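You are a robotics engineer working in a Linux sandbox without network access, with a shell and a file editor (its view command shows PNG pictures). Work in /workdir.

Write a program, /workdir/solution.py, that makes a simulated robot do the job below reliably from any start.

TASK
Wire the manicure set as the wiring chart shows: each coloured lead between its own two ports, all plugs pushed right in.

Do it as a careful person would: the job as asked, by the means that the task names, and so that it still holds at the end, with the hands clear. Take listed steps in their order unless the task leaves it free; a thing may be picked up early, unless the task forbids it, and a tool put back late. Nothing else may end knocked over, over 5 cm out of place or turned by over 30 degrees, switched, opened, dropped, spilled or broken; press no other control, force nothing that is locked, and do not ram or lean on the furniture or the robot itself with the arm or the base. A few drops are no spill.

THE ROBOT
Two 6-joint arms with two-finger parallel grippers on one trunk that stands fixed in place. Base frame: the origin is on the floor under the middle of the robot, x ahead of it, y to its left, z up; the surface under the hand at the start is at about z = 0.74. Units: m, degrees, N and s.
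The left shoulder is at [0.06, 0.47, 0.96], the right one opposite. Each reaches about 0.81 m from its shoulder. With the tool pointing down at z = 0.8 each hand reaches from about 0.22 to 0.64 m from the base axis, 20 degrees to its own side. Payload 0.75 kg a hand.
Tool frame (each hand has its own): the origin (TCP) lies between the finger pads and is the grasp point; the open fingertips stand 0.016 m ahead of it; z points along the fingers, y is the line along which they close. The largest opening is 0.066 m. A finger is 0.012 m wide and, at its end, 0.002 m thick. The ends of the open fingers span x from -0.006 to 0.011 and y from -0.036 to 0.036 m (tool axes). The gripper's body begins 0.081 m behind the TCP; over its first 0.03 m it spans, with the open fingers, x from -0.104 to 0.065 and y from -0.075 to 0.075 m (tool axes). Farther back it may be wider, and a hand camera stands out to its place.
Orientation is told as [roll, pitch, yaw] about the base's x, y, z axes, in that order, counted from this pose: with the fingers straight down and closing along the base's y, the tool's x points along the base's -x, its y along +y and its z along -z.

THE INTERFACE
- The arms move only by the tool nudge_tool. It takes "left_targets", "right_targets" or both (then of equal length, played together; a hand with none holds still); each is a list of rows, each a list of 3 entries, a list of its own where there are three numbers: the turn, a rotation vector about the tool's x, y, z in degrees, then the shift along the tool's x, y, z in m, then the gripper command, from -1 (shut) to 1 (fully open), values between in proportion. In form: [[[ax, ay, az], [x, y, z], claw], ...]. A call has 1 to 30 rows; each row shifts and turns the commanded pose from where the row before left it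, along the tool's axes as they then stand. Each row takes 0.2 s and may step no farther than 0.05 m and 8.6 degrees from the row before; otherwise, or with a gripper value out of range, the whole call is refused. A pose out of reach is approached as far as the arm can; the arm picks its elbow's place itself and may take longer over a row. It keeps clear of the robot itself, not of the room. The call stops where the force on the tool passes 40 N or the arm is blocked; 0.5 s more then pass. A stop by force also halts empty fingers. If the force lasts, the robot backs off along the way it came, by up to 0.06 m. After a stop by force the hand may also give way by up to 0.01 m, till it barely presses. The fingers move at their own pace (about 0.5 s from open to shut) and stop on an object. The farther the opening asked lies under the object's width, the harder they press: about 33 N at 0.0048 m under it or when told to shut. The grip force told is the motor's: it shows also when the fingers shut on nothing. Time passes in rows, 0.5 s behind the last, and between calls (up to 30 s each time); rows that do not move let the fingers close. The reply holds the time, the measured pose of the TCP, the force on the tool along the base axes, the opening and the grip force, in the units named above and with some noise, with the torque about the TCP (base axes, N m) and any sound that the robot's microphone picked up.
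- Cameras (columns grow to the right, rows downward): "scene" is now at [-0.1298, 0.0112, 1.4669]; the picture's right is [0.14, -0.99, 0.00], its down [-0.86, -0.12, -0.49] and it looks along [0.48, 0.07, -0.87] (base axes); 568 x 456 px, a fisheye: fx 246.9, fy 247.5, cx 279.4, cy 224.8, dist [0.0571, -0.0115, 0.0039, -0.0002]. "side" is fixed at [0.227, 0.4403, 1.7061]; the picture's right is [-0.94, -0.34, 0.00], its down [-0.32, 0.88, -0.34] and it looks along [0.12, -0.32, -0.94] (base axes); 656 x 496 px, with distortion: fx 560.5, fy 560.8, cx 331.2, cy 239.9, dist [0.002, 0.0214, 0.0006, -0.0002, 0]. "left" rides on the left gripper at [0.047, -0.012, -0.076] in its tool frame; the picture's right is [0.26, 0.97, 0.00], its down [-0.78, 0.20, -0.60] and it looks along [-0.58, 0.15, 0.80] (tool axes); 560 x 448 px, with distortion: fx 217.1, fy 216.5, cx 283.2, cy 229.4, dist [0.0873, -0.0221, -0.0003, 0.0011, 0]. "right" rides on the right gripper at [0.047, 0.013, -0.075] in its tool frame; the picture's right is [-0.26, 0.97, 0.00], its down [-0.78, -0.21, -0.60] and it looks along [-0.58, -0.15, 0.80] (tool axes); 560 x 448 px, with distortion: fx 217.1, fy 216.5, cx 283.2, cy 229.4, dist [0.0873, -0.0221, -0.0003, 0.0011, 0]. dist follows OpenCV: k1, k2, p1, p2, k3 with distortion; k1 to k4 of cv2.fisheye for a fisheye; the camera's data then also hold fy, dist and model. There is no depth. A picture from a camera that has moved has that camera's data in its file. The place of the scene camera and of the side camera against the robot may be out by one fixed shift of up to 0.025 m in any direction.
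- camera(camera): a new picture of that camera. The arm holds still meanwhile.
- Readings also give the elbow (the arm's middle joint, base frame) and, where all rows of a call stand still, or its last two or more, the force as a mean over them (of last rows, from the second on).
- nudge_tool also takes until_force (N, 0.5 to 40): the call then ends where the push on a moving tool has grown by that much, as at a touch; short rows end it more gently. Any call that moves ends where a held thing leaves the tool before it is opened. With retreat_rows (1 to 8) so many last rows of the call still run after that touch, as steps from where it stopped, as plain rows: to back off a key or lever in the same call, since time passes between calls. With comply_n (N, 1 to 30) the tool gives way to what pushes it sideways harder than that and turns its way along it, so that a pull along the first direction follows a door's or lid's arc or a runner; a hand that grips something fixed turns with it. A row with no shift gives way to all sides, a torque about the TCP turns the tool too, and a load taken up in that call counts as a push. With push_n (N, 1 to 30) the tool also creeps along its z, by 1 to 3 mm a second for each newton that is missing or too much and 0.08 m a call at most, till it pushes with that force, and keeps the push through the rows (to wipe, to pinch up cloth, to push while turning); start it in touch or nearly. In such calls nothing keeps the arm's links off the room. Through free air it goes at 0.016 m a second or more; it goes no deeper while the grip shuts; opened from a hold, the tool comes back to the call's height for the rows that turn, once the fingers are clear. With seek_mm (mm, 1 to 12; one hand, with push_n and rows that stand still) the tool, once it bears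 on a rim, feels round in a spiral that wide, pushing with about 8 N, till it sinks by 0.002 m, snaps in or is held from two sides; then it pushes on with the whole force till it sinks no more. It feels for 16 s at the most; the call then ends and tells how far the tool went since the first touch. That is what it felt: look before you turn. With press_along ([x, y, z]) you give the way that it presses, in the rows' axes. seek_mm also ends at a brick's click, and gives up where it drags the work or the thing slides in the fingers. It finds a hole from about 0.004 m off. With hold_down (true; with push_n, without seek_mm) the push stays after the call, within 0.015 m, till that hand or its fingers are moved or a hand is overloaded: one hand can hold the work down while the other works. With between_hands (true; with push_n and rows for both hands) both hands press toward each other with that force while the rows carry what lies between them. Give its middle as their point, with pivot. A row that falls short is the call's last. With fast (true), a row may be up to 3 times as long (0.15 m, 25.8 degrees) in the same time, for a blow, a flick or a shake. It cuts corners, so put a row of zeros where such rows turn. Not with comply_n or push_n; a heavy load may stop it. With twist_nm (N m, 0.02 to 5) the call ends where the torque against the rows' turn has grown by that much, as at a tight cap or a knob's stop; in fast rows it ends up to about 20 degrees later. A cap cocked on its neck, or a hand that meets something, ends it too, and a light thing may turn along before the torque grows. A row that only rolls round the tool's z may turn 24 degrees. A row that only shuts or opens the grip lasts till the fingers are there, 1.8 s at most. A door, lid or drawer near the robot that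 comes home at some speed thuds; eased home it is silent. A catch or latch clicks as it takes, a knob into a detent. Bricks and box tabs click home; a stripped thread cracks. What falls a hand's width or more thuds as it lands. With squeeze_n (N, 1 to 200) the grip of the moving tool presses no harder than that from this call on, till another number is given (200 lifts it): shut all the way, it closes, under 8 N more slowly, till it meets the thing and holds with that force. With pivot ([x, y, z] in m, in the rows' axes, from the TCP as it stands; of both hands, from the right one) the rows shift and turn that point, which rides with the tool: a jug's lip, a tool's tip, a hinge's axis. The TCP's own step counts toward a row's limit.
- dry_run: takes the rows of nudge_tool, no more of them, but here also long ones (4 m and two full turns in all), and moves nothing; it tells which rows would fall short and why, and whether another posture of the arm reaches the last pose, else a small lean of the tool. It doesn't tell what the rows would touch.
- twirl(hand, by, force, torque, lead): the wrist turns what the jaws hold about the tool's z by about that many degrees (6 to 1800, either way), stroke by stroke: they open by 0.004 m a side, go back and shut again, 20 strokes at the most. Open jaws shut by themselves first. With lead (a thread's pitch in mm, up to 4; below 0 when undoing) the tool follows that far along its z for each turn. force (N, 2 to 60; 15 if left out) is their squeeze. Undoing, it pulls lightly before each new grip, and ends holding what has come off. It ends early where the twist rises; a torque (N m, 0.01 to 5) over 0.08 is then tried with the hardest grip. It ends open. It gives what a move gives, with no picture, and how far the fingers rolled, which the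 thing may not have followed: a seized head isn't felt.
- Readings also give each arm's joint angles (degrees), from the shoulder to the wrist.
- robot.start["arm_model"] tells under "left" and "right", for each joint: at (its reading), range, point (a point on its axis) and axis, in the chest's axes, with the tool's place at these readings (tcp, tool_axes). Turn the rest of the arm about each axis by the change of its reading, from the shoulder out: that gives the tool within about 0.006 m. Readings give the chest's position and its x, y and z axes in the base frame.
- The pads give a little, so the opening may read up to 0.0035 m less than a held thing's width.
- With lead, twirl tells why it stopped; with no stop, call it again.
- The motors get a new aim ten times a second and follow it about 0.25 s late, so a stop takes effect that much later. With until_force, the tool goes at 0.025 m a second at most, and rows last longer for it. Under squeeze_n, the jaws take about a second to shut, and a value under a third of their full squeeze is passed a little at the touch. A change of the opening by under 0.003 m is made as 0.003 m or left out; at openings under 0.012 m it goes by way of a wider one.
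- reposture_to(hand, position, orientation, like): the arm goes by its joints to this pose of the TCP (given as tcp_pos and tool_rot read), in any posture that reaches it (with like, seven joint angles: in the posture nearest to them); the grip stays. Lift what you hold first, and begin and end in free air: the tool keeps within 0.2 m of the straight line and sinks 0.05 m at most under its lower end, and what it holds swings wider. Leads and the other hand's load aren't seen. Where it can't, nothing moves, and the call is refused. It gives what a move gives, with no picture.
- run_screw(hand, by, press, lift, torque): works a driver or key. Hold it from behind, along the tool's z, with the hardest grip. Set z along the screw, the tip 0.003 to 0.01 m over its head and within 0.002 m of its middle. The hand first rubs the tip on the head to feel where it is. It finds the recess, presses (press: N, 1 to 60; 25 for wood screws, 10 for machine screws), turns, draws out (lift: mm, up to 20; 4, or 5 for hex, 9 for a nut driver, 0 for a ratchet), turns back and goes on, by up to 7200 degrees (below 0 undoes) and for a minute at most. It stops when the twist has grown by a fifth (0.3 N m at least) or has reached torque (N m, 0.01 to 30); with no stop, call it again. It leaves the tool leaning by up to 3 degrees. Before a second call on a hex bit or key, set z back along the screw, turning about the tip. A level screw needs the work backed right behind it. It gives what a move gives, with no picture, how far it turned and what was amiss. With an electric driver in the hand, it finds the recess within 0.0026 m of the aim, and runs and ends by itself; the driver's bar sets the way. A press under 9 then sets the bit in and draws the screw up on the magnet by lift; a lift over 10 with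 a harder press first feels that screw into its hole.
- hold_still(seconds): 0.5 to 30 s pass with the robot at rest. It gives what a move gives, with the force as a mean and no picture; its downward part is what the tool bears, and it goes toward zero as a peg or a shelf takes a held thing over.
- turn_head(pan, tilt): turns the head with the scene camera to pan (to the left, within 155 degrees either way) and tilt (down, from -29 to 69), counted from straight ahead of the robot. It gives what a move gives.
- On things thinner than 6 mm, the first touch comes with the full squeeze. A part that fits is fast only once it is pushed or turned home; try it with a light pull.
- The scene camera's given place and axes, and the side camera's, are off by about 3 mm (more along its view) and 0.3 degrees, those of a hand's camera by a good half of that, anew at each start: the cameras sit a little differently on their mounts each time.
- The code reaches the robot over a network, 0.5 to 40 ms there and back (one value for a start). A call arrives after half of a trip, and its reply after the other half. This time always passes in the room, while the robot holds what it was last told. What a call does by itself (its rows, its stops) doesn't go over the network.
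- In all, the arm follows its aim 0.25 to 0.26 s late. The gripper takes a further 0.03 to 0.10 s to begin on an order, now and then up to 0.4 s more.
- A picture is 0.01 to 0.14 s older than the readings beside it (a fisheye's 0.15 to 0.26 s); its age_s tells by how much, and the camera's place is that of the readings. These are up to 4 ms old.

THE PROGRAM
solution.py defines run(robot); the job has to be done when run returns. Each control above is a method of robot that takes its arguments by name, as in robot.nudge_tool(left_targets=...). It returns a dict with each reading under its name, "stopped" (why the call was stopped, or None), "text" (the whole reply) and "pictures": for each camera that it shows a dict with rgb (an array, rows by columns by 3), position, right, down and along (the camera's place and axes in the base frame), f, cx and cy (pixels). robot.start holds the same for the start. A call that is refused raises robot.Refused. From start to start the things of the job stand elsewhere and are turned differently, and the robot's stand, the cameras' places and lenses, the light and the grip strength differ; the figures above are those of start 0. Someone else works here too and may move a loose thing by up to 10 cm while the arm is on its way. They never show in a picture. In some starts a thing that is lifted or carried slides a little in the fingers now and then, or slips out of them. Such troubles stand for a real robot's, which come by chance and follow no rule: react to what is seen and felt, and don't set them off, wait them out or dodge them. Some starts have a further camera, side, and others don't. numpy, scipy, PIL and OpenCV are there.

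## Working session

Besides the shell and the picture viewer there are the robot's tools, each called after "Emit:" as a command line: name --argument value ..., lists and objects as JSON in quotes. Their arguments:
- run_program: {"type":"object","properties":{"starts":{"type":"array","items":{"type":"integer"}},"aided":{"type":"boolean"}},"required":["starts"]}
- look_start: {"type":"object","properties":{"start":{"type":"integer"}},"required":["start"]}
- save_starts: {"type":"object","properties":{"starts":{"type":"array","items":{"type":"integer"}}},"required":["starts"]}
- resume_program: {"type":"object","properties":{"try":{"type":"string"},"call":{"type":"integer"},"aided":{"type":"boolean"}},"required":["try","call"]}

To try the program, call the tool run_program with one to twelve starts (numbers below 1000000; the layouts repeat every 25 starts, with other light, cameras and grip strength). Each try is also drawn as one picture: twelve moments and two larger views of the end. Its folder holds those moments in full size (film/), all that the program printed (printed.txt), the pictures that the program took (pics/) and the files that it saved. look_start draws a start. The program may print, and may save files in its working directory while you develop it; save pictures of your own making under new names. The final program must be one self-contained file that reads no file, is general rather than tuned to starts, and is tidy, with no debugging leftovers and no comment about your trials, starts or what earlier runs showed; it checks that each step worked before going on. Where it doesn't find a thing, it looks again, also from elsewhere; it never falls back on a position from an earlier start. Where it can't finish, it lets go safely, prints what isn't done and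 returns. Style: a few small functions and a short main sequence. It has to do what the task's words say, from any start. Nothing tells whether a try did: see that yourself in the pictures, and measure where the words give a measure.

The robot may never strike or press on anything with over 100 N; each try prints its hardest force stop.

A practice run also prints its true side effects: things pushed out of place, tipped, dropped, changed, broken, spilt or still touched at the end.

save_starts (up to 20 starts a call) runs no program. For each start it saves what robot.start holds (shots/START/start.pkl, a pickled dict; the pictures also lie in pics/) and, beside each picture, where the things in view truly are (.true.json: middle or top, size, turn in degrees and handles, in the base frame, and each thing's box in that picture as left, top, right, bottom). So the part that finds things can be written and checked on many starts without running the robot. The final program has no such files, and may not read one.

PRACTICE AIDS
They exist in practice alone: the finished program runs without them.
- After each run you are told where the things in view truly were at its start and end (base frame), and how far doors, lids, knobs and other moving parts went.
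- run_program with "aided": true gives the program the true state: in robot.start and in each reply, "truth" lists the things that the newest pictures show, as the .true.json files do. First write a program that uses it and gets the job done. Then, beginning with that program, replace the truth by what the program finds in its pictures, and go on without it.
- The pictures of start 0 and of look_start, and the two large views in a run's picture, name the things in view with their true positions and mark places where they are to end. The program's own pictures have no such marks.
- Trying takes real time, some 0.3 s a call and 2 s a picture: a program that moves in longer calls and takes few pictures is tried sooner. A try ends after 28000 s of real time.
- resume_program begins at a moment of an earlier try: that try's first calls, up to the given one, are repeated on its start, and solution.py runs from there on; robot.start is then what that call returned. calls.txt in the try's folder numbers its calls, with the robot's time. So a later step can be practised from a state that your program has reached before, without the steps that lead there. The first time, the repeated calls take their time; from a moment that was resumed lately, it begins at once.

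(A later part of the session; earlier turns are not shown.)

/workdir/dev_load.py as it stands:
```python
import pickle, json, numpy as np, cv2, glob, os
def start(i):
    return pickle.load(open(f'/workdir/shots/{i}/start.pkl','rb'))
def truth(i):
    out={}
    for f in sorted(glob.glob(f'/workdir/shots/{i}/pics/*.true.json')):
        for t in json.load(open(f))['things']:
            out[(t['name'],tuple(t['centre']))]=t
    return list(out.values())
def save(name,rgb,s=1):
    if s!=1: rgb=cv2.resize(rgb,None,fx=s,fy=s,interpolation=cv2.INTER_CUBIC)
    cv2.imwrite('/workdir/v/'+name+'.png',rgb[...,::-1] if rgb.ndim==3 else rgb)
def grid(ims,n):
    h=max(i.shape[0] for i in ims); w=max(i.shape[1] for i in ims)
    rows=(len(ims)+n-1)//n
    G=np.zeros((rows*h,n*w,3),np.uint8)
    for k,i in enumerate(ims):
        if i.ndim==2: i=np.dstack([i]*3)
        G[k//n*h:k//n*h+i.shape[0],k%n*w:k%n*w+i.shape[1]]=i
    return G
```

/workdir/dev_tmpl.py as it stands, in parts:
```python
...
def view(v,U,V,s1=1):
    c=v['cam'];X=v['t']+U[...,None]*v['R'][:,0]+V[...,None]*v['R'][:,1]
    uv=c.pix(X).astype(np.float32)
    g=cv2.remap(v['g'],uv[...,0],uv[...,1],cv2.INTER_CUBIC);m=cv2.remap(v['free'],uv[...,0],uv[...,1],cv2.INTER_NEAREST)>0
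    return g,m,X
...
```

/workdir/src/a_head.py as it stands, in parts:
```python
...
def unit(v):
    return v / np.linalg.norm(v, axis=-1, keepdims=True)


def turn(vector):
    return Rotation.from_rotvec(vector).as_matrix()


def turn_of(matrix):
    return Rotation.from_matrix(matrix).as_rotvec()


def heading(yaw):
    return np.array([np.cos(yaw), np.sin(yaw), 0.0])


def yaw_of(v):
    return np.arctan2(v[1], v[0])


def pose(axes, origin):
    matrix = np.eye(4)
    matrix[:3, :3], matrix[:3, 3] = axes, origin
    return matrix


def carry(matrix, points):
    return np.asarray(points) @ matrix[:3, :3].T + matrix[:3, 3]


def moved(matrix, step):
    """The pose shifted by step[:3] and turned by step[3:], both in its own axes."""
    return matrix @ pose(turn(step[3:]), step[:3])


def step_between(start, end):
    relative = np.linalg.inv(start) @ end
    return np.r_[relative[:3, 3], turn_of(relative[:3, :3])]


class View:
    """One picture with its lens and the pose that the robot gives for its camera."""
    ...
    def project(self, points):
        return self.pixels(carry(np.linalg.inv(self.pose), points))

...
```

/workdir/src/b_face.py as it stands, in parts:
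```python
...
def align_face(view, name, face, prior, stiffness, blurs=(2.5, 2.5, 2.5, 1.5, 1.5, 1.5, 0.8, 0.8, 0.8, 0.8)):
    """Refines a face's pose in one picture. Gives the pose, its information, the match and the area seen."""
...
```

View /workdir/v/g1.png

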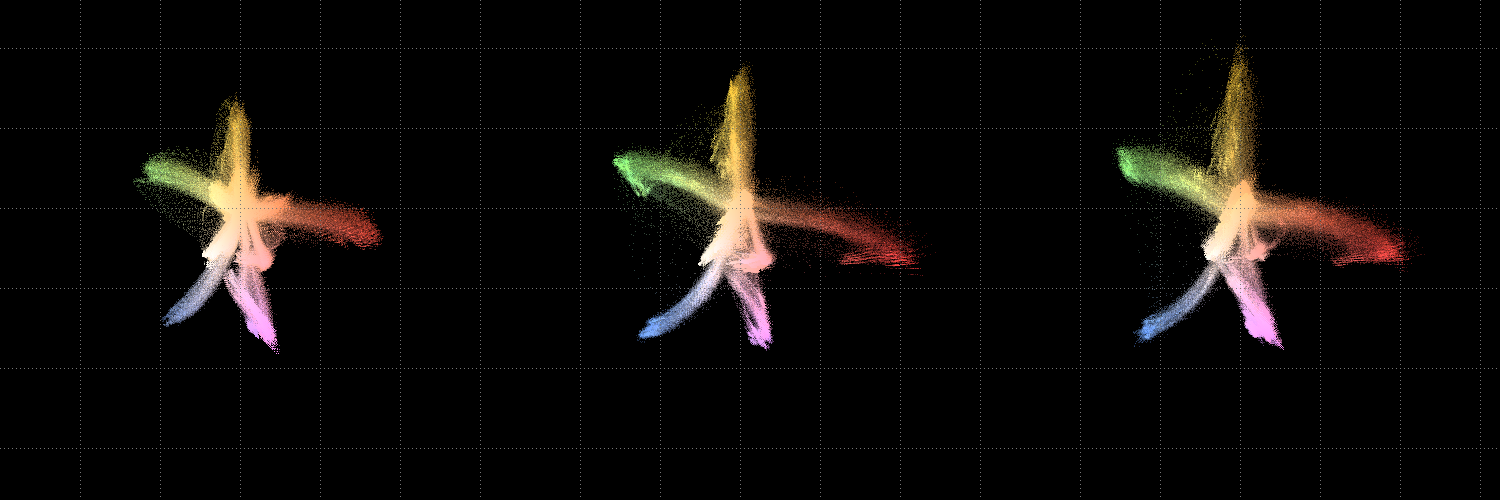

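```bash
cd /workdir; cat > src/c_plug.py <<'E'


# ---------------------------------------------------------------- colours and plugs
# Plug axes: x towards the pin, from the middle of the body.

WOOD = np.array([0.25, -0.38])
# Log red/green and log blue/green, counted from the wood's.
CHROMA = {"yellow": (-0.03, -0.7), "green": (-0.65, -0.25), "red": (0.85, 0.25), "blue": (-0.55, 0.72),
          "pink": (0.13, 0.33), "purple": (0.15, 0.72), "neutral": (-0.2, 0.33), "wood": (0.0, 0.0)}
LEADS = {"yellow": (0.3, 0.7, -1), "green": (-0.8, 1, -0.2), "red": (1, -1, 0), "blue": (-1, 0, 1)}
PLUG_RADIUS, BODY_END, PIN_TIP = 0.007, 0.014, 0.022
PLUG_PARTS = [[(BODY_END, 0.0064), (0.0134, PLUG_RADIUS), (-0.0134, PLUG_RADIUS), (-BODY_END, 0.0064)],
              [(-BODY_END, 0.0042), (-0.026, 0.0026)]]


@lru_cache(4)
def chroma(view):
    smooth = np.log(cv2.GaussianBlur(np.float32(view.rgb), (0, 0), 0.6) + 4)
    ratios = np.float32(smooth[..., ::2] - smooth[..., 1:2] - WOOD)
    wooden = (np.linalg.norm(ratios, axis=-1) < 0.2) & (view.grey > 60)
    return ratios - np.median(ratios[wooden], axis=0) if wooden.sum() > 2000 else ratios


@lru_cache(8)
def tint(view, colour):
    """How much each pixel has of a lead's colour, from 0 to 1."""
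    base = np.array(CHROMA["neutral" if colour == "blue" else "wood"])
    way = np.array(CHROMA[colour]) - base
    offset = chroma(view) - base
    along = offset @ way / (way @ way)
    aside = np.abs(offset @ unit(np.array([-way[1], way[0]])))
    fitting = np.clip(3 - 2 * aside / (0.08 + 0.2 * np.abs(along)), 0, 1)
    return np.float32(np.clip((along - 0.2) / 0.6, 0, 1) * fitting * np.clip(view.rgb.max(-1) / 15 - 1, 0, 1))


def plug_outline(view, plug):
    """Points on the plug's outline in its own axes, and the outward directions in the picture."""
    points, normals, angles = [], [], np.linspace(0, 2 * np.pi, 36, endpoint=False)
    for part in PLUG_PARTS:
        rims = np.concatenate([np.c_[x + 0 * angles, r * np.cos(angles), r * np.sin(angles)] for x, r in part])
        flat = view.project(carry(plug, rims))
        hull = cv2.convexHull(np.float32(flat), returnPoints=False)[:, 0]
        hull = np.r_[hull, hull[0]]
        run = np.r_[0, np.cumsum(np.linalg.norm(np.diff(flat[hull], axis=0), axis=1))]
        spaced = np.linspace(0, run[-1], 80 if len(part) > 2 else 40, endpoint=False)
        points.append(np.stack([np.interp(spaced, run, c) for c in rims[hull].T], -1))
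        line = view.project(carry(plug, points[-1]))
        normals.append(unit(np.roll(line, -1, 0) - np.roll(line, 1, 0))[:, ::-1] * [1, -1])
    return np.concatenate(points), np.concatenate(normals)


def colour_edges(view, colour, places, normals, reach):
    """How far out from each place the lead's colour ends, in pixels, and whether it does so clearly."""
    steps = np.arange(-reach - 3, reach + 3.1, 0.5)
    at = np.float32(places[:, None] + normals[:, None] * steps[:, None])
    contrast = cv2.GaussianBlur(np.float32(view.rgb @ np.array(LEADS[colour], float)), (0, 0), 0.7)
    contrast, share = (cv2.remap(image, at[..., 0], at[..., 1], cv2.INTER_LINEAR) for image in (contrast, tint(view, colour)))
    fall = contrast[:, 5:-7] - contrast[:, 7:-5]
    clear = (share[:, 2:-10] > 0.45) & (share[:, 12:] < 0.4) & (fall > 2)
    best = np.clip(np.argmax(fall * clear, axis=1), 1, fall.shape[1] - 2)
    before, peak, after = (fall[np.arange(len(best)), best + i] for i in (-1, 0, 1))
    fraction = np.clip((before - after) / np.minimum(2 * (before + after - 2 * peak), -1e-3), -1, 1)
    return steps[6 + best] + fraction / 2, clear[np.arange(len(best)), best] & (peak >= np.maximum(before, after))


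def fit_plug(view, colour, prior, spread, hidden=None):
    """Refines a plug's pose in one picture. Gives the pose and the share of its outline that was found."""
    plug = prior
    for reach in (9, 9, 6, 4, 3, 2, 2, 2):
        points, normals = plug_outline(view, plug)
        places = view.project(carry(plug, points))
        offsets, clear = colour_edges(view, colour, places, normals, reach)
        if hidden:
            clear &= ~hidden(points)
        nudged = [view.project(carry(moved(plug, step), points)) for step in np.eye(6) * 1e-5]
        jacobian = ((np.array(nudged) - places) * normals).sum(-1).T / 1e-5
        weight = clear / (1 + (offsets / (0.25 * reach)) ** 2) / (0.5 * reach) ** 2
        stiffness = np.diag(1 / np.asarray(spread) ** 2)
        pull = jacobian.T * weight @ offsets + stiffness @ step_between(plug, prior)
        plug = moved(plug, np.linalg.solve(jacobian.T * weight @ jacobian + stiffness, pull))
    return plug, np.mean(clear & (np.abs(offsets) < 1))
E
cat > lib.py <<'E'
import glob
exec(''.join(open(f).read() for f in sorted(glob.glob('/workdir/src/*.py'))))
np.set_printoptions(precision=2,suppress=True,linewidth=170)
from dev_load import *
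def true_plug(t):
    a=np.radians(t['yaw']+90);R=Rotation.from_euler('ZY',[a,-np.radians(t['tilt']-90)]).as_matrix()
    return pose(R,np.array(t['centre'])+.002*R[:,0])
def true_face(t):
    f=heading(np.radians(t['yaw']+90));return pose(np.array([[f[1],-f[0],0],UP,-f]).T,np.array([*t['centre'][:2],.744])-.075*f)
def draw_plug(view,plug,colour,box=None,s=5):
    pts,n=plug_outline(view,plug);pl=view.project(carry(plug,pts));o,c=colour_edges(view,colour,pl,n,2)
    c0=view.project(plug[:3,3]).astype(int)-[40,55]
    M=np.array([[-s,0,s*(c0[0]+80)],[0,-s,s*(c0[1]+100)]],float)
    im=cv2.warpAffine(view.rgb,M,(80*s,100*s),flags=cv2.INTER_CUBIC);im=np.uint8(255*(im/255.)**.7)
    f=lambda p:tuple(np.int32(np.round(M[:,:2]@p+M[:,2])))
    for p,nn,oo,cc in zip(pl,n,o,c):
        cv2.circle(im,f(p),1,(255,255,255),-1)
        if cc: cv2.circle(im,f(p+nn*oo),1,(255,0,255),-1)
    cv2.circle(im,f(view.project(carry(plug,[PIN_TIP,0,0]))),2,(0,255,255),-1)
    return im
E
cat > t5.py <<'E'
from lib import *
import time
out=[]
for run in('009_start9','010_start9'):
  L=[r for r in pickle.load(open(f'runs/{run}/log.pkl','rb')) if r['pictures']]
  F0=true_face(dict(centre=[.605,-.135],yaw=-90))
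  for k,r in enumerate(L):
    if k<3 or r['right_opening']>.02 or (k%2 and k<24) or k>26: continue
    v=View(r['pictures']['right']);tool=pose(Rotation.from_euler('xyz',r['right_tool_rot'],degrees=True).as_matrix()@TOOL_DOWN,r['right_tcp_pos'])
    t=min([t for t in r['truth'] if t['name']=='green plug'],key=lambda t:np.linalg.norm(t['centre']-tool[:3,3]));P=true_plug(t)
    hand=pose(turn([0,np.radians(15),0])@TOOL_DOWN,[0,0,0]); hand=pose(np.linalg.inv(turn([0,-np.radians(15),0])@TOOL_DOWN),[0,0,.008]);hand=moved(hand,np.array([.006,0,0,0,0,0]))
    t0=time.time()
    plug,sc=fit_plug(v,'green',tool@hand,[.005,.003,.003,.01,.15,.04],lambda p:(p[:,0]>-.008)&(p[:,1]>.003))
    t1=time.time()
    v.free[:]=0;cv2.fillPoly(v.free,[np.array([[559-x,447-y] for x,y in[(215,120),(292,120),(285,205),(256,207),(246,200)]])],1)
    if k==4: F=F0
    F,info,m,ar=align_face(v,'DRILL CONTROL',F if k>4 else moved(F0,np.array([0,0,0,0,0,0.])),F0,np.diag(1/np.array([.01,.01,.01,.02,.02,.02])**2))
    port=moved(F,np.array([.04,.036,0,0,0,0]));tip=carry(np.linalg.inv(port)@plug,[PIN_TIP,0,0]);ax=(np.linalg.inv(port)@plug)[:3,0]
    port0=moved(F0,np.array([.04,.036,0,0,0,0]));tip0=carry(np.linalg.inv(port0)@P,[PIN_TIP,0,0])
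    d=step_between(tool@hand,plug)
    print(r['tag'],'hand',d[:3]*1e3,np.degrees(d[4:]),round(sc,2),'tip',tip*1e3,'true',tip0*1e3,'pitch %.1f %d'%(np.degrees(ax[1]),t['tilt']-90),'m %.2f'%m)
    if k in(4,12,20,26):out.append(draw_plug(v,plug,'green'))
print(t1-t0)
save('g1',grid(out,4))
E
python t5.py
```

```text
a3 hand [-3.52  0.26 -2.86] [-0.42  0.35] 0.48 tip [-1.71 -3.05 36.35] true [-1.   -2.42 35.  ] pitch -2.3 -1 m 0.96
a5 hand [-3.2   0.15 -3.22] [-1.06  0.34] 0.48 tip [-1.64 -0.66 21.36] true [-1.   -0.42 21.  ] pitch -0.9 -1 m 0.98
a7 hand [-3.64  0.31 -2.68] [-2.55  0.23] 0.48 tip [ 0.2  -3.85 10.29] true [-0.   -4.42  9.  ] pitch 1.0 -1 m 0.95
b0 hand [-3.32  0.29 -2.74] [-0.27  0.08] 0.48 tip [-0.66 -3.48  5.73] true [-0.   -3.42  5.  ] pitch -1.0 -1 m 0.94
b2 hand [-3.44  0.33 -3.01] [-0.75  0.4 ] 0.48 tip [-1.34 -4.13  1.89] true [-1.   -3.42  1.  ] pitch -0.3 -1 m 0.94
b4 hand [-3.55  0.19 -2.86] [-2.01  0.49] 0.5 tip [-1.55 -4.65  0.39] true [-1.   -4.42  0.  ] pitch 0.7 -1 m 0.94
b6 hand [-3.39  0.26 -2.9 ] [-1.15  0.58] 0.48 tip [-2.48 -6.63  0.08] true [-2.   -6.42  0.  ] pitch -0.5 -1 m 0.93
b8 hand [-3.34  0.49 -2.17] [-4.4 -0.1] 0.5 tip [-2.54 -7.22 -0.58] true [-1.58 -6.58 -0.99] pitch 2.1 1 m 0.91
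b10 hand [-3.93 -0.03 -1.32] [-9.49 -0.62] 0.49 tip [-2.85 -8.12 -0.57] true [-2.59 -6.66 -0.76] pitch 5.7 8 m 0.91
b12 hand [-4.48  0.3  -1.1 ] [-12.58  -0.64] 0.46 tip [-3.2  -9.15 -1.09] true [-3.59 -6.6  -1.38] pitch 8.8 13 m 0.89
b14 hand [-4.68  0.08 -1.15] [-14.92  -1.3 ] 0.42 tip [ -3.59 -11.17  -2.09] true [-4.   -6.19 -1.69] pitch 11.0 19 m 0.86
b15 hand [-4.55 -0.09 -1.46] [-16.48  -1.46] 0.46 tip [ -3.55 -11.7   -2.76] true [-5.39 -6.79 -1.55] pitch 12.3 20 m 0.87
back hand [-4.59  0.11 -0.68] [-14.81  -1.55] 0.46 tip [ -3.66 -13.58  -3.74] true [-5.76 -5.86 -0.74] pitch 11.6 25 m 0.84
a3 hand [-3.36  0.26 -2.63] [-0.31  0.26] 0.48 tip [-2.17 -1.59 35.4 ] true [-2.   -0.42 34.  ] pitch -2.2 -1 m 0.97
a5 hand [-2.98  0.31 -3.09] [-0.82  0.32] 0.48 tip [-1.7  -3.37 21.01] true [-1.   -2.42 20.  ] pitch -0.9 -1 m 0.97
a7 hand [-3.23  0.43 -2.76] [-0.85  0.04] 0.48 tip [-0.2  -5.01 10.53] true [-0.   -4.42  9.  ] pitch -0.8 -1 m 0.95
p0,1 hand [-3.4   0.49 -2.69] [-1.3   0.44] 0.51 tip [ 0.03 -2.69  6.76] true [ 1.   -2.42  6.  ] pitch 0.1 -1 m 0.95
p0,2 hand [-3.42  0.13 -3.11] [-1.65  0.54] 0.48 tip [-1.26 -2.35  5.7 ] true [-1.   -2.42  5.  ] pitch 0.4 -1 m 0.94
p0,3 hand [-3.57  0.38 -2.35] [-1.88 -0.01] 0.51 tip [-0.33 -1.49  6.93] true [-0.   -0.58  6.  ] pitch 0.4 1 m 0.94
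p0,4 hand [-2.39  0.13 -1.84] [-10.83   0.18] 0.49 tip [1.54 1.14 7.97] true [1.41 3.17 8.37] pitch 9.5 10 m 0.93
p0,5 hand [-2.3   0.02 -2.  ] [-10.34   0.12] 0.46 tip [0.67 3.94 8.09] true [0.41 6.17 8.37] pitch 8.6 10 m 0.95
p0,6 hand [-2.47 -0.01 -2.08] [-10.6   -0.04] 0.45 tip [0.74 5.39 7.57] true [0.41 7.17 7.37] pitch 8.2 10 m 0.95
p-3,3 hand [-2.77  0.22 -1.41] [-13.32  -0.42] 0.48 tip [-1.63  2.15  7.9 ] true [-2.19  4.81  8.73] pitch 11.6 14 m 0.92
p-2,3 hand [-2.55  0.29 -1.24] [-10.35  -0.81] 0.43 tip [-0.31  1.54  8.15] true [-0.19  5.81  9.73] pitch 8.7 14 m 0.93
  e hand [-2.82 -0.01 -1.09] [-12.14  -0.35] 0.46 tip [-1.56  2.82  0.25] true [-1.19  4.81 -0.27] pitch 9.7 14 m 0.90
p-1,3 hand [-2.93  0.   -1.22] [-11.42  -0.65] 0.47 tip [0.55 2.66 8.83] true [-0.19  5.81  9.73] pitch 9.7 14 m 0.93
0.04664278030395508
```

View /workdir/v/g1.png

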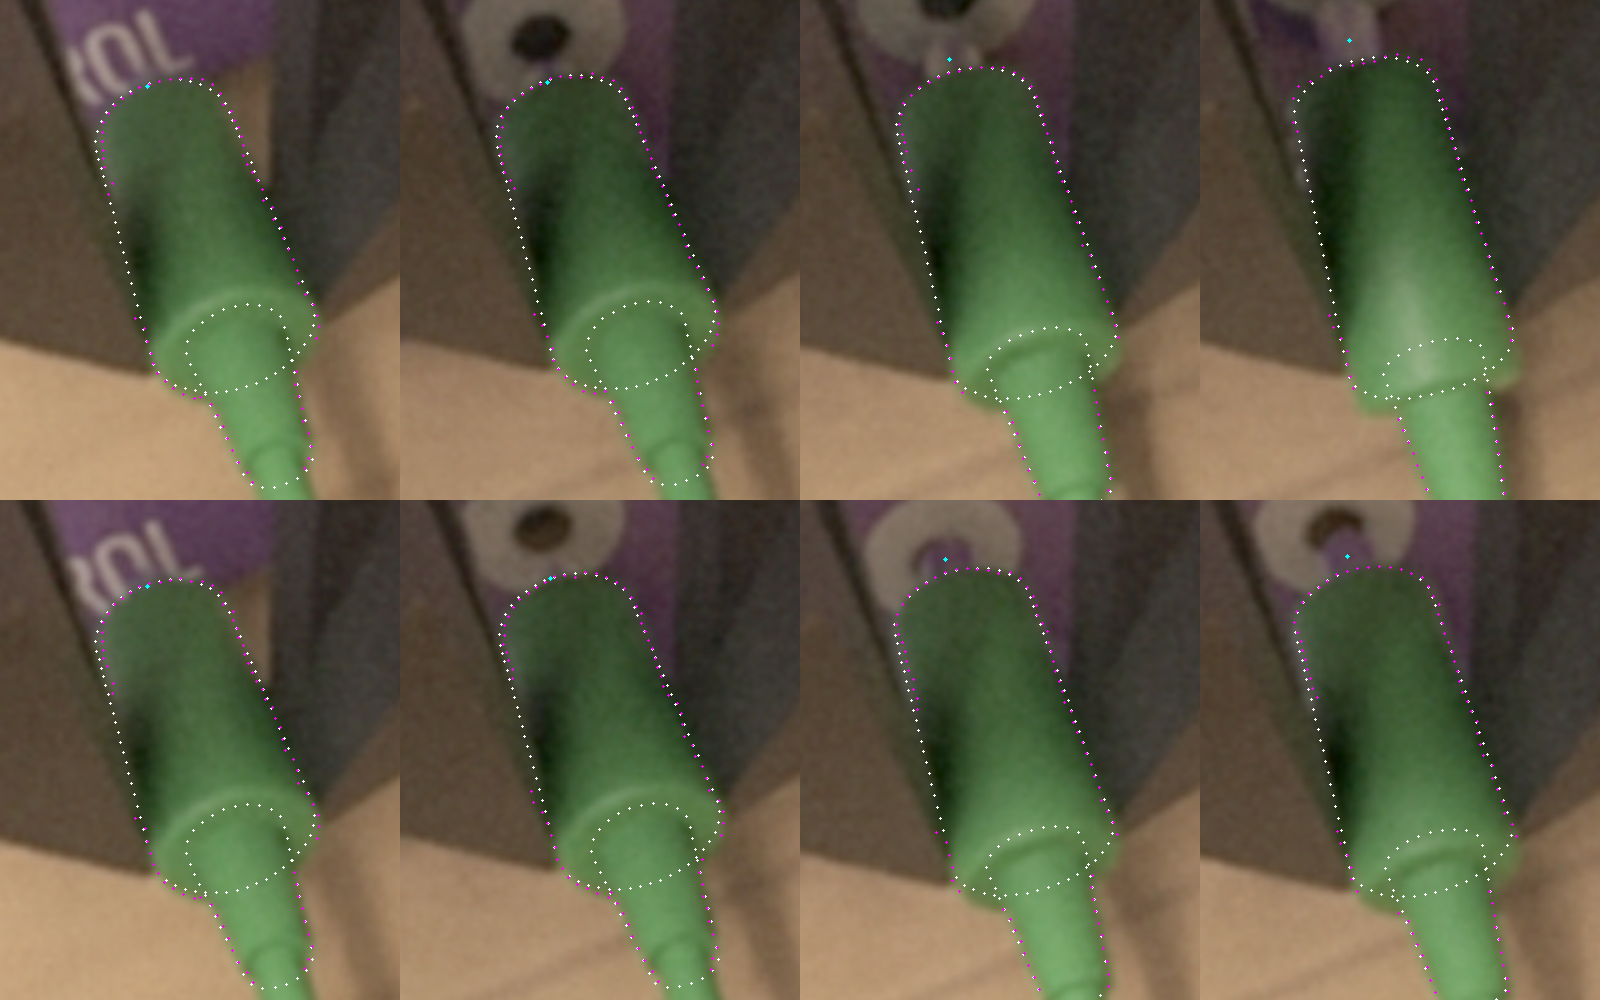

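```bash
cd /workdir; cat > t6.py <<'E'
import lib
from lib import *
D=[]
for run in('009_start9','010_start9'):
  L=[r for r in pickle.load(open(f'runs/{run}/log.pkl','rb')) if r['pictures']]
  F0=true_face(dict(centre=[.605,-.135],yaw=-90));F=F0
  for k,r in enumerate(L):
    if k<3 or r['right_opening']>.02 or r['tag'] in('back','up') : continue
    v=View(r['pictures']['right']);tool=pose(Rotation.from_euler('xyz',r['right_tool_rot'],degrees=True).as_matrix()@TOOL_DOWN,r['right_tcp_pos'])
    t=min([t for t in r['truth'] if t['name']=='green plug'],key=lambda t:np.linalg.norm(t['centre']-tool[:3,3]));P=true_plug(t)
    v.free[:]=0;cv2.fillPoly(v.free,[np.array([[559-x,447-y] for x,y in[(215,120),(292,120),(285,200),(256,202),(246,198)]])],1)
    F,info,m,ar=align_face(v,'DRILL CONTROL',F,F0,np.diag(1/np.array([.01,.01,.01,.02,.02,.02])**2))
    D.append((v,F@np.linalg.inv(F0)@P,t['tilt']-90,step_between(F0,F)))
print(len(D),np.mean([d[3] for d in D],0)*1e3,np.std([d[3] for d in D],0)*1e3)
def parts(p):
    xf,xr,R,c,r0,r1,xe=p*1e-3
    return [[(xf,R-c),(xf-c,R),(xr+c,R),(xr,R-c)],[(xr,r0),(xe,r1)]]
def resid(v,P,edges):
    # signed distance of edge pixels from the union of the two hulls
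    out=[]
    a=np.linspace(0,2*np.pi,72,endpoint=False)
    for part in lib.PLUG_PARTS:
        rims=np.concatenate([np.c_[x+0*a,r*np.cos(a),r*np.sin(a)] for x,r in part]);fl=v.project(carry(P,rims))
        h=fl[cv2.convexHull(np.float32(fl),returnPoints=False)[:,0]];n=unit(np.roll(h,-1,0)-h)[:,::-1]*[1,-1]
        out.append(((edges[:,None]-h)*n).sum(-1).max(1))
    return np.minimum(*out)
p=np.array([14,-14,7,.6,4.2,2.6,-26.]);S=np.zeros((len(D),6));sp=np.array([.0005,.0005,.0005,.001,.006,.006]);G=np.zeros(6)
for it in range(6):
    lib.PLUG_PARTS=parts(p);H=np.diag(1/np.r_[[1,1,.3,.3,1,1,1],[.001]*3,[.0001,.005,.005]]**2);g=-H@np.r_[p-[14,-14,7,.6,4.2,2.6,-26.],G];keep=[];rs=[]
    for i,(v,P,tl,_) in enumerate(D):
        lib.PLUG_PARTS=parts(p)
        Q=moved(P,S[i]+G);pts,n=plug_outline(v,Q);pl=v.project(carry(Q,pts));o,c=colour_edges(v,'green',pl,n,5 if it<2 else 3)
        c&=~((pts[:,0]>-.008)&(pts[:,1]>.003));E=(pl+n*o[:,None])[c];r=resid(v,Q,E)
        Js=np.array([(resid(v,moved(Q,s),E)-r)/1e-5 for s in np.eye(6)*1e-5]).T;Jp=[]
        for d in np.eye(7)*.01:
            lib.PLUG_PARTS=parts(p+d);Jp.append((resid(v,Q,E)-r)/.01)
        Jp=np.c_[np.array(Jp).T,Js];w=1/(1+(r/.7)**2)
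        A=Js.T*w@Js+np.diag(1/sp**2);B=Js.T*w@Jp;b=-Js.T*w@r-S[i]/sp**2
        H+=Jp.T*w@Jp-B.T@np.linalg.solve(A,B);g+=-Jp.T*w@r-B.T@np.linalg.solve(A,b);keep.append((A,B,b));rs+=list(r)
    d=np.linalg.solve(H,g);p+=d[:7];G+=d[7:]
    for i,(A,B,b) in enumerate(keep): S[i]+=np.linalg.solve(A,b-B@d)
    print(p,G*1e3,np.median(np.abs(rs)),S.std(0)*1e3)
lib.PLUG_PARTS=parts(p)
save('g1',grid([draw_plug(D[i][0],moved(D[i][1],S[i]+G),'green') for i in(2,10,17,21,30,40,45,50)],4))
E
python t6.py
```

```text
54 [ -3.85   4.28  -0.06  20.67 -15.47 -18.67] [0.84 1.14 0.74 8.5  5.95 4.82]
[ 13.54 -14.19   7.     0.5    4.29   2.56 -25.69] [-0.33  0.15 -0.6   0.   -3.06  0.15] 1.107676155941632 [0.15 0.22 0.16 0.   0.56 3.91]
[ 13.46 -14.55   6.96   0.32   4.17   2.53 -25.61] [-0.69  0.14 -0.51 -0.   -5.77 -0.32] 0.4753579742769223 [0.22 0.28 0.2  0.   0.81 5.08]
[ 13.41 -14.68   6.92   0.25   4.03   2.55 -25.63] [-0.92  0.09 -0.32  0.   -4.38 -0.44] 0.3479925396519956 [0.28 0.29 0.21 0.   0.82 5.39]
[ 13.35 -14.73   6.9    0.22   3.97   2.54 -25.66] [-1.06  0.07 -0.17  0.   -3.88 -0.57] 0.310151195180959 [0.3  0.3  0.22 0.   0.83 5.67]
[ 13.34 -14.77   6.89   0.22   3.94   2.54 -25.68] [-1.1   0.06 -0.12  0.   -3.8  -0.52] 0.29210648744581613 [0.31 0.31 0.22 0.   0.86 5.77]
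[ 13.36 -14.78   6.89   0.23   3.92   2.54 -25.69] [-1.13  0.06 -0.1   0.   -3.56 -0.64] 0.2894087466877311 [0.32 0.32 0.22 0.   0.87 5.85]
```

View /workdir/v/g1.png

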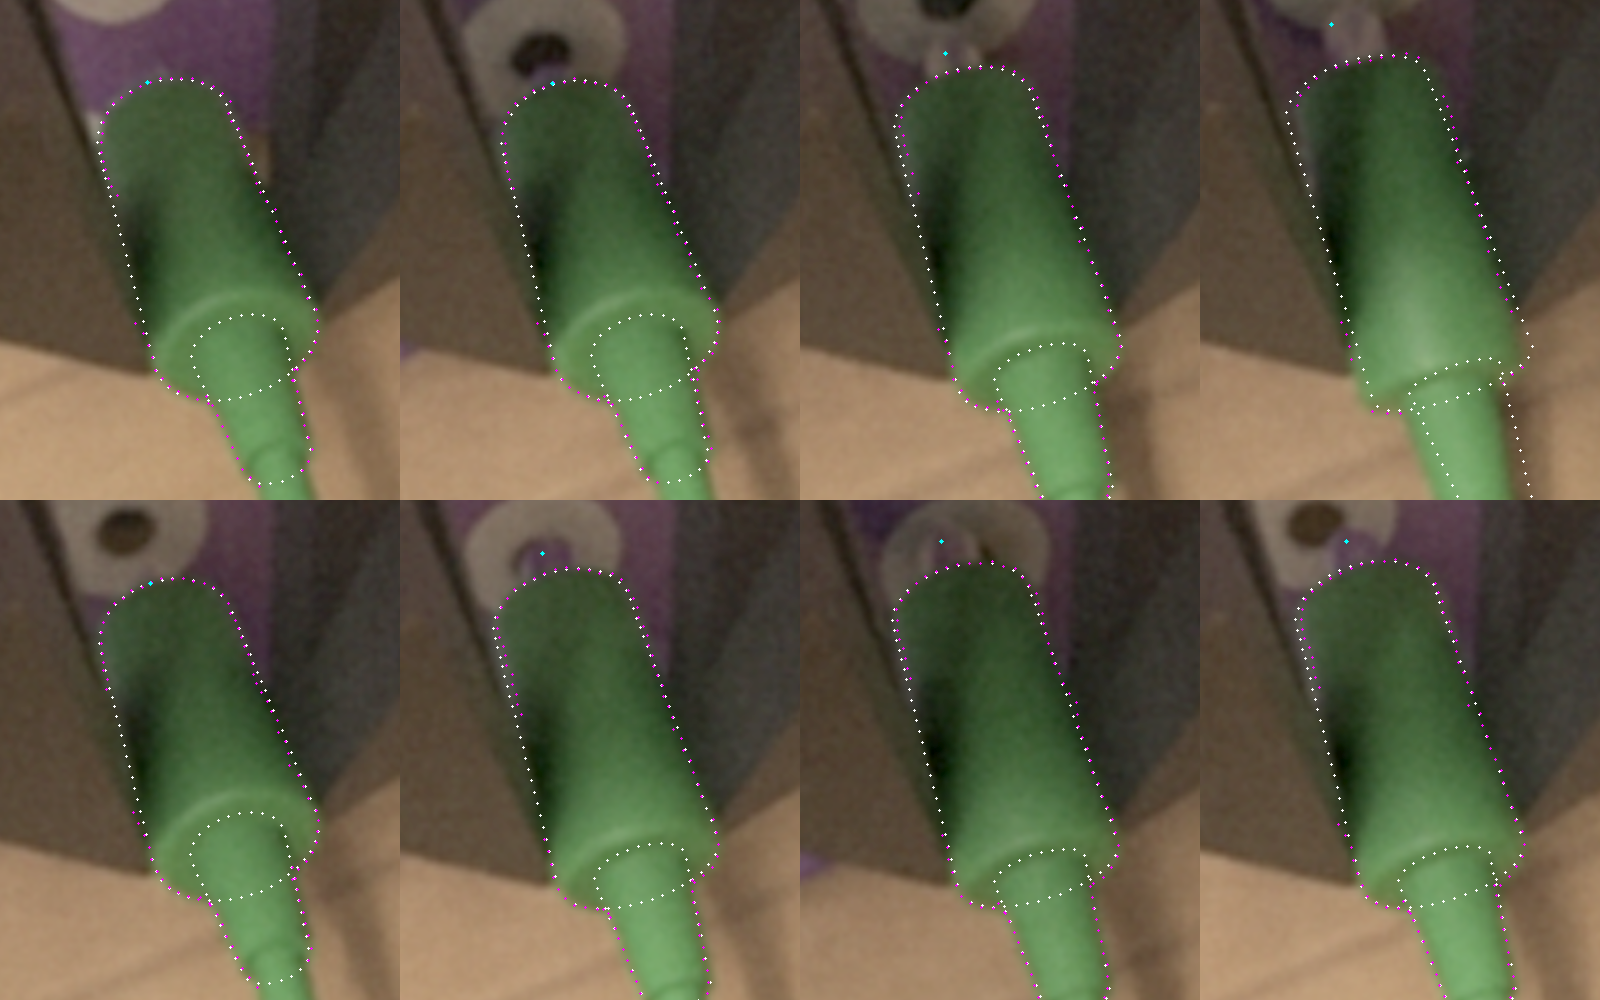

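```bash
cd /workdir; python - <<'E'
s=open('src/c_plug.py').read()
s=s.replace('''PLUG_RADIUS, BODY_END, PIN_TIP = 0.007, 0.014, 0.022
PLUG_PARTS = [[(BODY_END, 0.0064), (0.0134, PLUG_RADIUS), (-0.0134, PLUG_RADIUS), (-BODY_END, 0.0064)],
              [(-BODY_END, 0.0042), (-0.026, 0.0026)]]''','''PLUG_RADIUS, BODY_END, PIN_TIP = 0.007, 0.014, 0.024
PLUG_PARTS = [[(BODY_END, 0.0068), (0.0, 0.0069), (-BODY_END, 0.0069)], [(-BODY_END, 0.00395), (-0.025, 0.00255)]]''')
open('src/c_plug.py','w').write(s)
s=open('lib.py').read().replace("+.002*R[:,0]","");open('lib.py','w').write(s)
E
python t5.py
```

```text
a3 hand [-4.49  0.26 -2.32] [-0.63  0.25] 0.56 tip [-1.54 -2.48 35.28] true [-1.   -2.42 35.  ] pitch -2.1 -1 m 0.96
a5 hand [-4.29  0.14 -2.66] [-1.64  0.21] 0.56 tip [-1.38  0.1  20.43] true [-1.   -0.42 21.  ] pitch -0.4 -1 m 0.98
a7 hand [-4.43  0.34 -2.  ] [-0.71 -0.12] 0.54 tip [ 0.29 -3.91  9.06] true [-0.   -4.42  9.  ] pitch -0.8 -1 m 0.95
b0 hand [-4.27  0.27 -2.21] [-0.43 -0.03] 0.53 tip [-0.47 -2.92  4.67] true [-0.   -3.42  5.  ] pitch -0.9 -1 m 0.94
b2 hand [-4.34  0.3  -2.47] [-0.45  0.11] 0.55 tip [-1.12 -3.76  0.77] true [-1.   -3.42  1.  ] pitch -0.7 -1 m 0.94
b4 hand [-4.28  0.24 -2.21] [-0.4   0.15] 0.53 tip [-1.49 -4.66 -0.89] true [-1.   -4.42  0.  ] pitch -1.0 -1 m 0.94
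b6 hand [-4.1   0.24 -2.44] [-0.45  0.31] 0.54 tip [-2.33 -6.49 -1.22] true [-2.   -6.42  0.  ] pitch -1.3 -1 m 0.93
b8 hand [-4.28  0.45 -1.78] [-4.72 -0.35] 0.56 tip [-2.24 -6.63 -1.65] true [-1.58 -6.58 -0.99] pitch 2.3 1 m 0.91
b10 hand [-5.16  0.02 -0.87] [-10.57  -0.63] 0.59 tip [-2.6  -6.97 -1.31] true [-2.59 -6.66 -0.76] pitch 6.7 8 m 0.91
b12 hand [-6.    0.42 -0.39] [-13.08  -0.64] 0.53 tip [-2.99 -7.84 -1.55] true [-3.59 -6.6  -1.38] pitch 9.2 13 m 0.89
b14 hand [-5.8   0.18 -0.54] [-14.1   -1.51] 0.46 tip [ -3.4  -10.45  -3.03] true [-4.   -6.19 -1.69] pitch 10.1 19 m 0.86
b15 hand [-5.81 -0.01 -0.82] [-16.01  -1.71] 0.49 tip [ -3.26 -10.77  -3.53] true [-5.39 -6.79 -1.55] pitch 11.8 20 m 0.87
back hand [-5.38  0.13 -0.47] [-15.51  -1.75] 0.47 tip [ -3.32 -12.69  -4.85] true [-5.76 -5.86 -0.74] pitch 12.2 25 m 0.84
a3 hand [-4.23  0.24 -2.17] [-0.44  0.12] 0.55 tip [-1.99 -1.16 34.24] true [-2.   -0.42 34.  ] pitch -2.1 -1 m 0.97
a5 hand [-3.95  0.25 -2.65] [-1.42  0.12] 0.55 tip [-1.41 -2.73 19.95] true [-1.   -2.42 20.  ] pitch -0.4 -1 m 0.97
a7 hand [-4.18  0.44 -2.25] [-0.82 -0.05] 0.54 tip [-0.06 -4.54  9.47] true [-0.   -4.42  9.  ] pitch -0.9 -1 m 0.95
p0,1 hand [-4.05  0.48 -2.28] [-0.87  0.21] 0.57 tip [ 0.17 -2.48  5.4 ] true [ 1.   -2.42  6.  ] pitch -0.4 -1 m 0.95
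p0,2 hand [-4.41  0.17 -2.45] [-0.96  0.34] 0.56 tip [-1.14 -1.97  4.67] true [-1.   -2.42  5.  ] pitch -0.3 -1 m 0.94
p0,3 hand [-4.41  0.37 -1.94] [-1.93 -0.19] 0.56 tip [-0.15 -1.06  5.76] true [-0.   -0.58  6.  ] pitch 0.4 1 m 0.94
p0,4 hand [-3.87  0.18 -1.24] [-11.18   0.09] 0.58 tip [1.79 2.22 7.49] true [1.41 3.17 8.37] pitch 9.8 10 m 0.93
p0,5 hand [-4.01  0.11 -1.25] [-10.69   0.06] 0.57 tip [0.91 5.17 7.83] true [0.41 6.17 8.37] pitch 8.9 10 m 0.95
p0,6 hand [-4.28  0.11 -1.23] [-10.77  -0.06] 0.56 tip [0.95 6.66 7.37] true [0.41 7.17 7.37] pitch 8.4 10 m 0.95
p-3,3 hand [-4.46  0.36 -0.65] [-14.74  -0.26] 0.57 tip [-1.38  3.94  7.76] true [-2.19  4.81  8.73] pitch 13.0 14 m 0.92
p-2,3 hand [-4.29  0.37 -0.75] [-12.84  -0.59] 0.55 tip [0.   3.38 8.08] true [-0.19  5.81  9.73] pitch 11.1 14 m 0.93
  e hand [-4.68  0.13 -0.27] [-13.57  -0.21] 0.59 tip [-1.27  4.63  0.21] true [-1.19  4.81 -0.27] pitch 11.1 14 m 0.90
p-1,3 hand [-4.81  0.19 -0.38] [-12.91  -0.41] 0.54 tip [0.75 4.52 8.84] true [-0.19  5.81  9.73] pitch 11.2 14 m 0.93
0.04333972930908203
```

```bash
cd /workdir; python -c "
from dev_load import *
print(start(9)['arm_model']['right'])"; cat > src/d_arm.py <<'E'


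# ---------------------------------------------------------------- the arms

JOINTS = [0, 1, 3, 4, 5, 6]
# A joint rests behind its command by its sag, and by its friction against the way that it last moved.
SAG = np.radians([0.0, -0.35, 0.1, -0.2, 0.0, 0.1])
FRICTION = np.radians([0.15, 1.0, 0.45, 0.25, 0.3, 0.2])
STIFFNESS = np.array([250.0, 270.0, 255.0, 115.0, 260.0, 100.0])
OPEN, SHUT = 1.0, -1.0


class Trouble(Exception):
    """A step did not work."""


def tool_axes(yaw, tilt, roll):
    """The fingers lean forward by tilt along the heading yaw, and roll about that heading."""
    return Rotation.from_euler("ZXY", [yaw, roll, -tilt]).as_matrix() @ TOOL_DOWN


class Arm:
    def __init__(self, robot, side):
        model = robot.start["arm_model"][side]
        chest = np.array(robot.start["chest position"])
        self.robot, self.side, self.sign = robot, side, 1 if side == "left" else -1
        self.zero = np.radians(model["at"])[JOINTS]
        self.limits = np.radians(model["range"])[JOINTS].T
        self.points = np.array(model["point"])[JOINTS] + chest
        self.axes = unit(np.array(model["axis"])[JOINTS])
        self.tool = pose(turn(turn_of(np.array(model["tool_axes"]).T)), model["tcp"] + chest)
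        self.read(robot.start)
        self.aim, self.way, self.claw = self.pose, np.zeros(6), OPEN

    def read(self, reply):
        axes = Rotation.from_euler("xyz", reply[self.side + "_tool_rot"], degrees=True).as_matrix() @ TOOL_DOWN
        self.reply, self.pose = reply, pose(axes, reply[self.side + "_tcp_pos"])
        self.joints = self.solve(self.pose, np.radians(reply[self.side + "_joint angles"])[JOINTS])[0]
        self.force, self.opening = np.array(reply[self.side + "_contact_force"]), reply[self.side + "_opening"]

    def forward(self, joints):
        """The tool's pose and Jacobian at these joint angles."""
        link, axes, points = np.eye(4), [], []
        for axis, point, spin in zip(self.axes, self.points, turn(self.axes * (joints - self.zero)[:, None])):
            axes.append(link[:3, :3] @ axis)
            points.append(carry(link, point))
            link = link @ pose(spin, point - spin @ point)
        tool = link @ self.tool
        return tool, np.c_[np.cross(axes, tool[:3, 3] - points), axes].T

    def solve(self, target, joints):
        """The joint angles for a pose, starting from the given ones, and whether they reach it."""
        for _ in range(40):
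            tool, jacobian = self.forward(joints)
            error = np.r_[target[:3, 3] - tool[:3, 3], turn_of(target[:3, :3] @ tool[:3, :3].T)]
            if np.abs(error).max() < 1e-5:
                return joints, True
            step = np.linalg.solve(jacobian.T @ jacobian + 1e-5 * np.eye(6), jacobian.T @ error)
            joints = joints + step / max(1, np.abs(step).max() / 0.4)
        return joints, False

    def lag(self):
        return self.solve(self.aim, self.joints)[0] - self.joints

    def send(self, aims, **options):
        """Commands a run of poses. Tells whether it ran to its end."""
        rows, last = [], self.aim
        for aim in aims:
            step = step_between(last, aim)
            count = int(max(np.linalg.norm(step[:3]) / 0.045, np.linalg.norm(step[3:]) / 0.14)) + 1
            for share in np.arange(count, 0, -1):
                step = step_between(last, aim) / share
                rows.append([np.degrees(step[3:]).tolist(), step[:3].tolist(), self.claw])
                last = moved(last, step)
        for first in range(0, len(rows), 30):
            self.read(self.robot.nudge_tool(**{self.side + "_targets": rows[first:first + 30]}, **options))
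            if self.reply["stopped"] or "out of reach" in self.reply["text"]:
                self.aim, self.way = self.pose, np.zeros(6)
                return False
        self.aim = last
        return True

    def go(self, *targets, pace=0.025):
        """Moves through the targets in straight lines, allowing for each joint's sag and friction."""
        joints, here, lag, aims = self.joints, self.pose, self.lag(), []
        for target in targets:
            first, end = joints, self.solve(target, joints)[0]
            count = int(max(np.linalg.norm(target[:3, 3] - here[:3, 3]) / pace, np.abs(end - first).max() / (4 * pace))) + 1
            for share in np.arange(1, count + 1) / count:
                between = first + share * (end - first)
                place = here[:3, 3] + share * (target[:3, 3] - here[:3, 3])
                wanted = self.solve(pose(self.forward(between)[0][:3, :3], place), between)[0]
                way = np.where(np.abs(wanted - joints) > 0.001, np.sign(wanted - joints), self.way)
                lag = np.where(way == self.way, lag, SAG + way * FRICTION)
                joints, self.way = wanted, way
                aims.append(self.forward(joints + lag)[0])
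            here = target
        return self.send(aims)

    def grip(self, claw):
        self.claw = claw
        self.send([self.aim] * 2)

    def look(self):
        return View(self.robot.camera(camera=self.side)["pictures"][self.side])
E
cat > dev_head.py <<'E'

import pickle
np.set_printoptions(precision=1,suppress=True,linewidth=170)
def true_plug(t):
    a=np.radians(t['yaw']+90);R=Rotation.from_euler('ZY',[a,-np.radians(t['tilt']-90)]).as_matrix()
    return pose(R,np.array(t['centre']))
def true_face(t):
    f=heading(np.radians(t['yaw']+90));return pose(np.array([[f[1],-f[0],0],UP,-f]).T,np.array([*t['centre'][:2],.744])-.075*f)
class Spy:
    def __init__(s,r): s.r=r;s.start=r.start;s.Refused=r.Refused;s.log=[];s.last=r.start;s.tag='';s.truth=[]
    def __getattr__(s,n):
        def f(**k):
            x=getattr(s.r,n)(**k)
            if n=='camera': s.log.append(dict(s.last,pictures=x['pictures'],truth=x.get('truth'),tag=s.tag));s.truth=x.get('truth')
            else:
                s.last=x;s.log.append(dict(x,call=(n,k)))
                ls=[l for l in x['text'].split('\n') if ':' not in l or l.startswith(('sound','heard','stopped'))]
                if ls: print('   !',ls)
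            return x
        return f
    def dump(s): pickle.dump(s.log,open('log.pkl','wb'))
E
cat > exp.py <<'E'
def run(robot):
    robot=Spy(robot)
    try: go(robot)
    finally: robot.dump()
def go(robot):
    A=Arm(robot,'right');T=np.radians(15)
    P=true_plug(dict(centre=[.474,-.062,.747],yaw=-72,tilt=90));F=F0=true_face(dict(centre=[.605,-.135],yaw=-90))
    M=tool_axes(yaw_of(P[:3,0]),T,0);G=lambda h:pose(M,P[:3,3]-.009*M[:,2]+h*UP)
    A.claw=0;A.go(G(.06));
    v=A.look();P,sc=fit_plug(v,'green',P,[.01,.01,.003,.01,.02,.1]);print(P[:3,3]*1e3,sc)
    for h in(.03,.02,.013,.008,.004,0,-.003):
        A.go(G(h));print('down',(A.pose[:3,3]-G(h)[:3,3])*1e3,np.degrees(A.lag()),A.force)
        if A.pose[2,3]-G(h)[2,3]>.002 and h<.01:break
    A.grip(SHUT);print(A.opening)
    grip0=np.linalg.inv(pose(M,-.009*M[:,2]))@pose(turn(UP*yaw_of(P[:3,0])),[0,0,0])
    roll=np.radians(15)
    def line(gap,grip): 
        port=moved(F,np.array([.04,.036,0,0,0,0]));ax=np.c_[-port[:3,2],-port[:3,0],port[:3,1]]@turn([roll,0,0])
        return pose(ax,port[:3,3]+(gap+PIN_TIP)*port[:3,2])@np.linalg.inv(grip)
    def tip(grip): return carry(np.linalg.inv(moved(F,np.array([.04,.036,0,0,0,0])))@A.pose@grip,[PIN_TIP,0,0])
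    grip=grip0
    def look(tag,up=True):
        nonlocal F,grip
        robot.tag=tag;v=A.look()
        plug,sc=fit_plug(v,'green',A.pose@grip,[.004,.002,.003,.01,.15,.02],lambda p:(p[:,0]>-.008)&(p[:,1]>.003));g=np.linalg.inv(A.pose)@plug
        v.free[:]=0;cv2.fillPoly(v.free,[np.array([[559-x,447-y] for x,y in[(215,120),(292,120),(285,200),(256,202),(246,198)]])],1)
        F1,info,m,ar=align_face(v,'DRILL CONTROL',F,F,np.diag(1/np.array([.005,.005,.005,.015,.015,.015])**2))
        t=min([t for t in robot.truth if t['name']=='green plug'],key=lambda t:np.linalg.norm(t['centre']-A.pose[:3,3]))
        tt=carry(np.linalg.inv(moved(F0,np.array([.04,.036,0,0,0,0])))@true_plug(t),[PIN_TIP,0,0]);d=step_between(grip0,g)
        seen=carry(np.linalg.inv(moved(F1,np.array([.04,.036,0,0,0,0])))@plug,[PIN_TIP,0,0])
        print(tag,'read',tip(grip)*1e3,'seen',seen*1e3,'true',tt*1e3,t['tilt'],'grip',d[:3]*1e3,np.degrees(d[4:]),'%.2f %.2f'%(sc,m),np.degrees(A.lag()),A.force,[t['centre'] for t in robot.truth if t['name']=='drill control'])
        if up:F,grip=F1,g
    A.go(pose(M,A.pose[:3,3]+[-.01,0,.04]),line(.06,grip))
    for gap in(.05,.04,.03,.022,.015,.009,.005,.002):
        A.go(line(gap,grip))
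        if gap in(.04,.022,.009):look('g%g'%(gap*1e3))
        else: print('   ',tip(grip)*1e3)
    f=-F[:3,2];lag0=A.lag()
    for k in range(22):
        J=A.forward(A.joints)[1];push=J[:3].T@f/STIFFNESS
        load=max(0,(A.lag()-lag0)@push/(push@push))
        x=tip(grip)[2];q=A.solve(line(x-.002,grip),A.joints)[0]
        ok=A.send([A.forward(q+lag0+push*load)[0]]);look('p%d F%.1f'%(k,load),False)
        if not ok or load>20 or 'click' in A.reply['text']:break
    A.send([A.forward(A.joints+SAG)[0]]);look('rest',False)
    A.grip(0);look('open',False)
    A.go(pose(A.pose[:3,:3],A.pose[:3,3]-.04*A.pose[:3,2]));look('up',False)
E
cat src/*.py dev_head.py exp.py > solution.py
```

```text
{'at': [54.1, 27.45, 0.0, 59.41, 0.02, 94.0, 54.02], 'range': [[-175.0, 175.0], [-104.0, 70.0], [0.0, 0.0], [2.0, 178.0], [-175.0, 175.0], [-105.0, 126.0], [-175.0, 175.0]], 'point': [[0.06, -0.47, -0.0481], [0.06, -0.47, 0.0], [0.06, -0.47, 0.0], [0.1721, -0.3152, 0.2388], [0.2892, -0.1534, 0.2497], [0.3477, -0.0725, 0.2552], [0.3468, -0.0738, 0.1505]], 'axis': [[0.0, 0.0, 1.0], [-0.81, 0.5864, 0.0], [0.0, 0.0, 0.0], [-0.81, 0.5864, 0.0], [0.5855, 0.8088, 0.0548], [-0.81, 0.5864, 0.0003], [-0.009, -0.0119, -0.9999]], 'slides': [False, False, False, False, False, False, False], 'tcp': [0.346, -0.0749, 0.0555], 'tool_axes': [[-1.0, -0.0005, 0.0082], [-0.0006, 0.9999, -0.0119], [-0.0082, -0.0119, -0.9999]]}
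```

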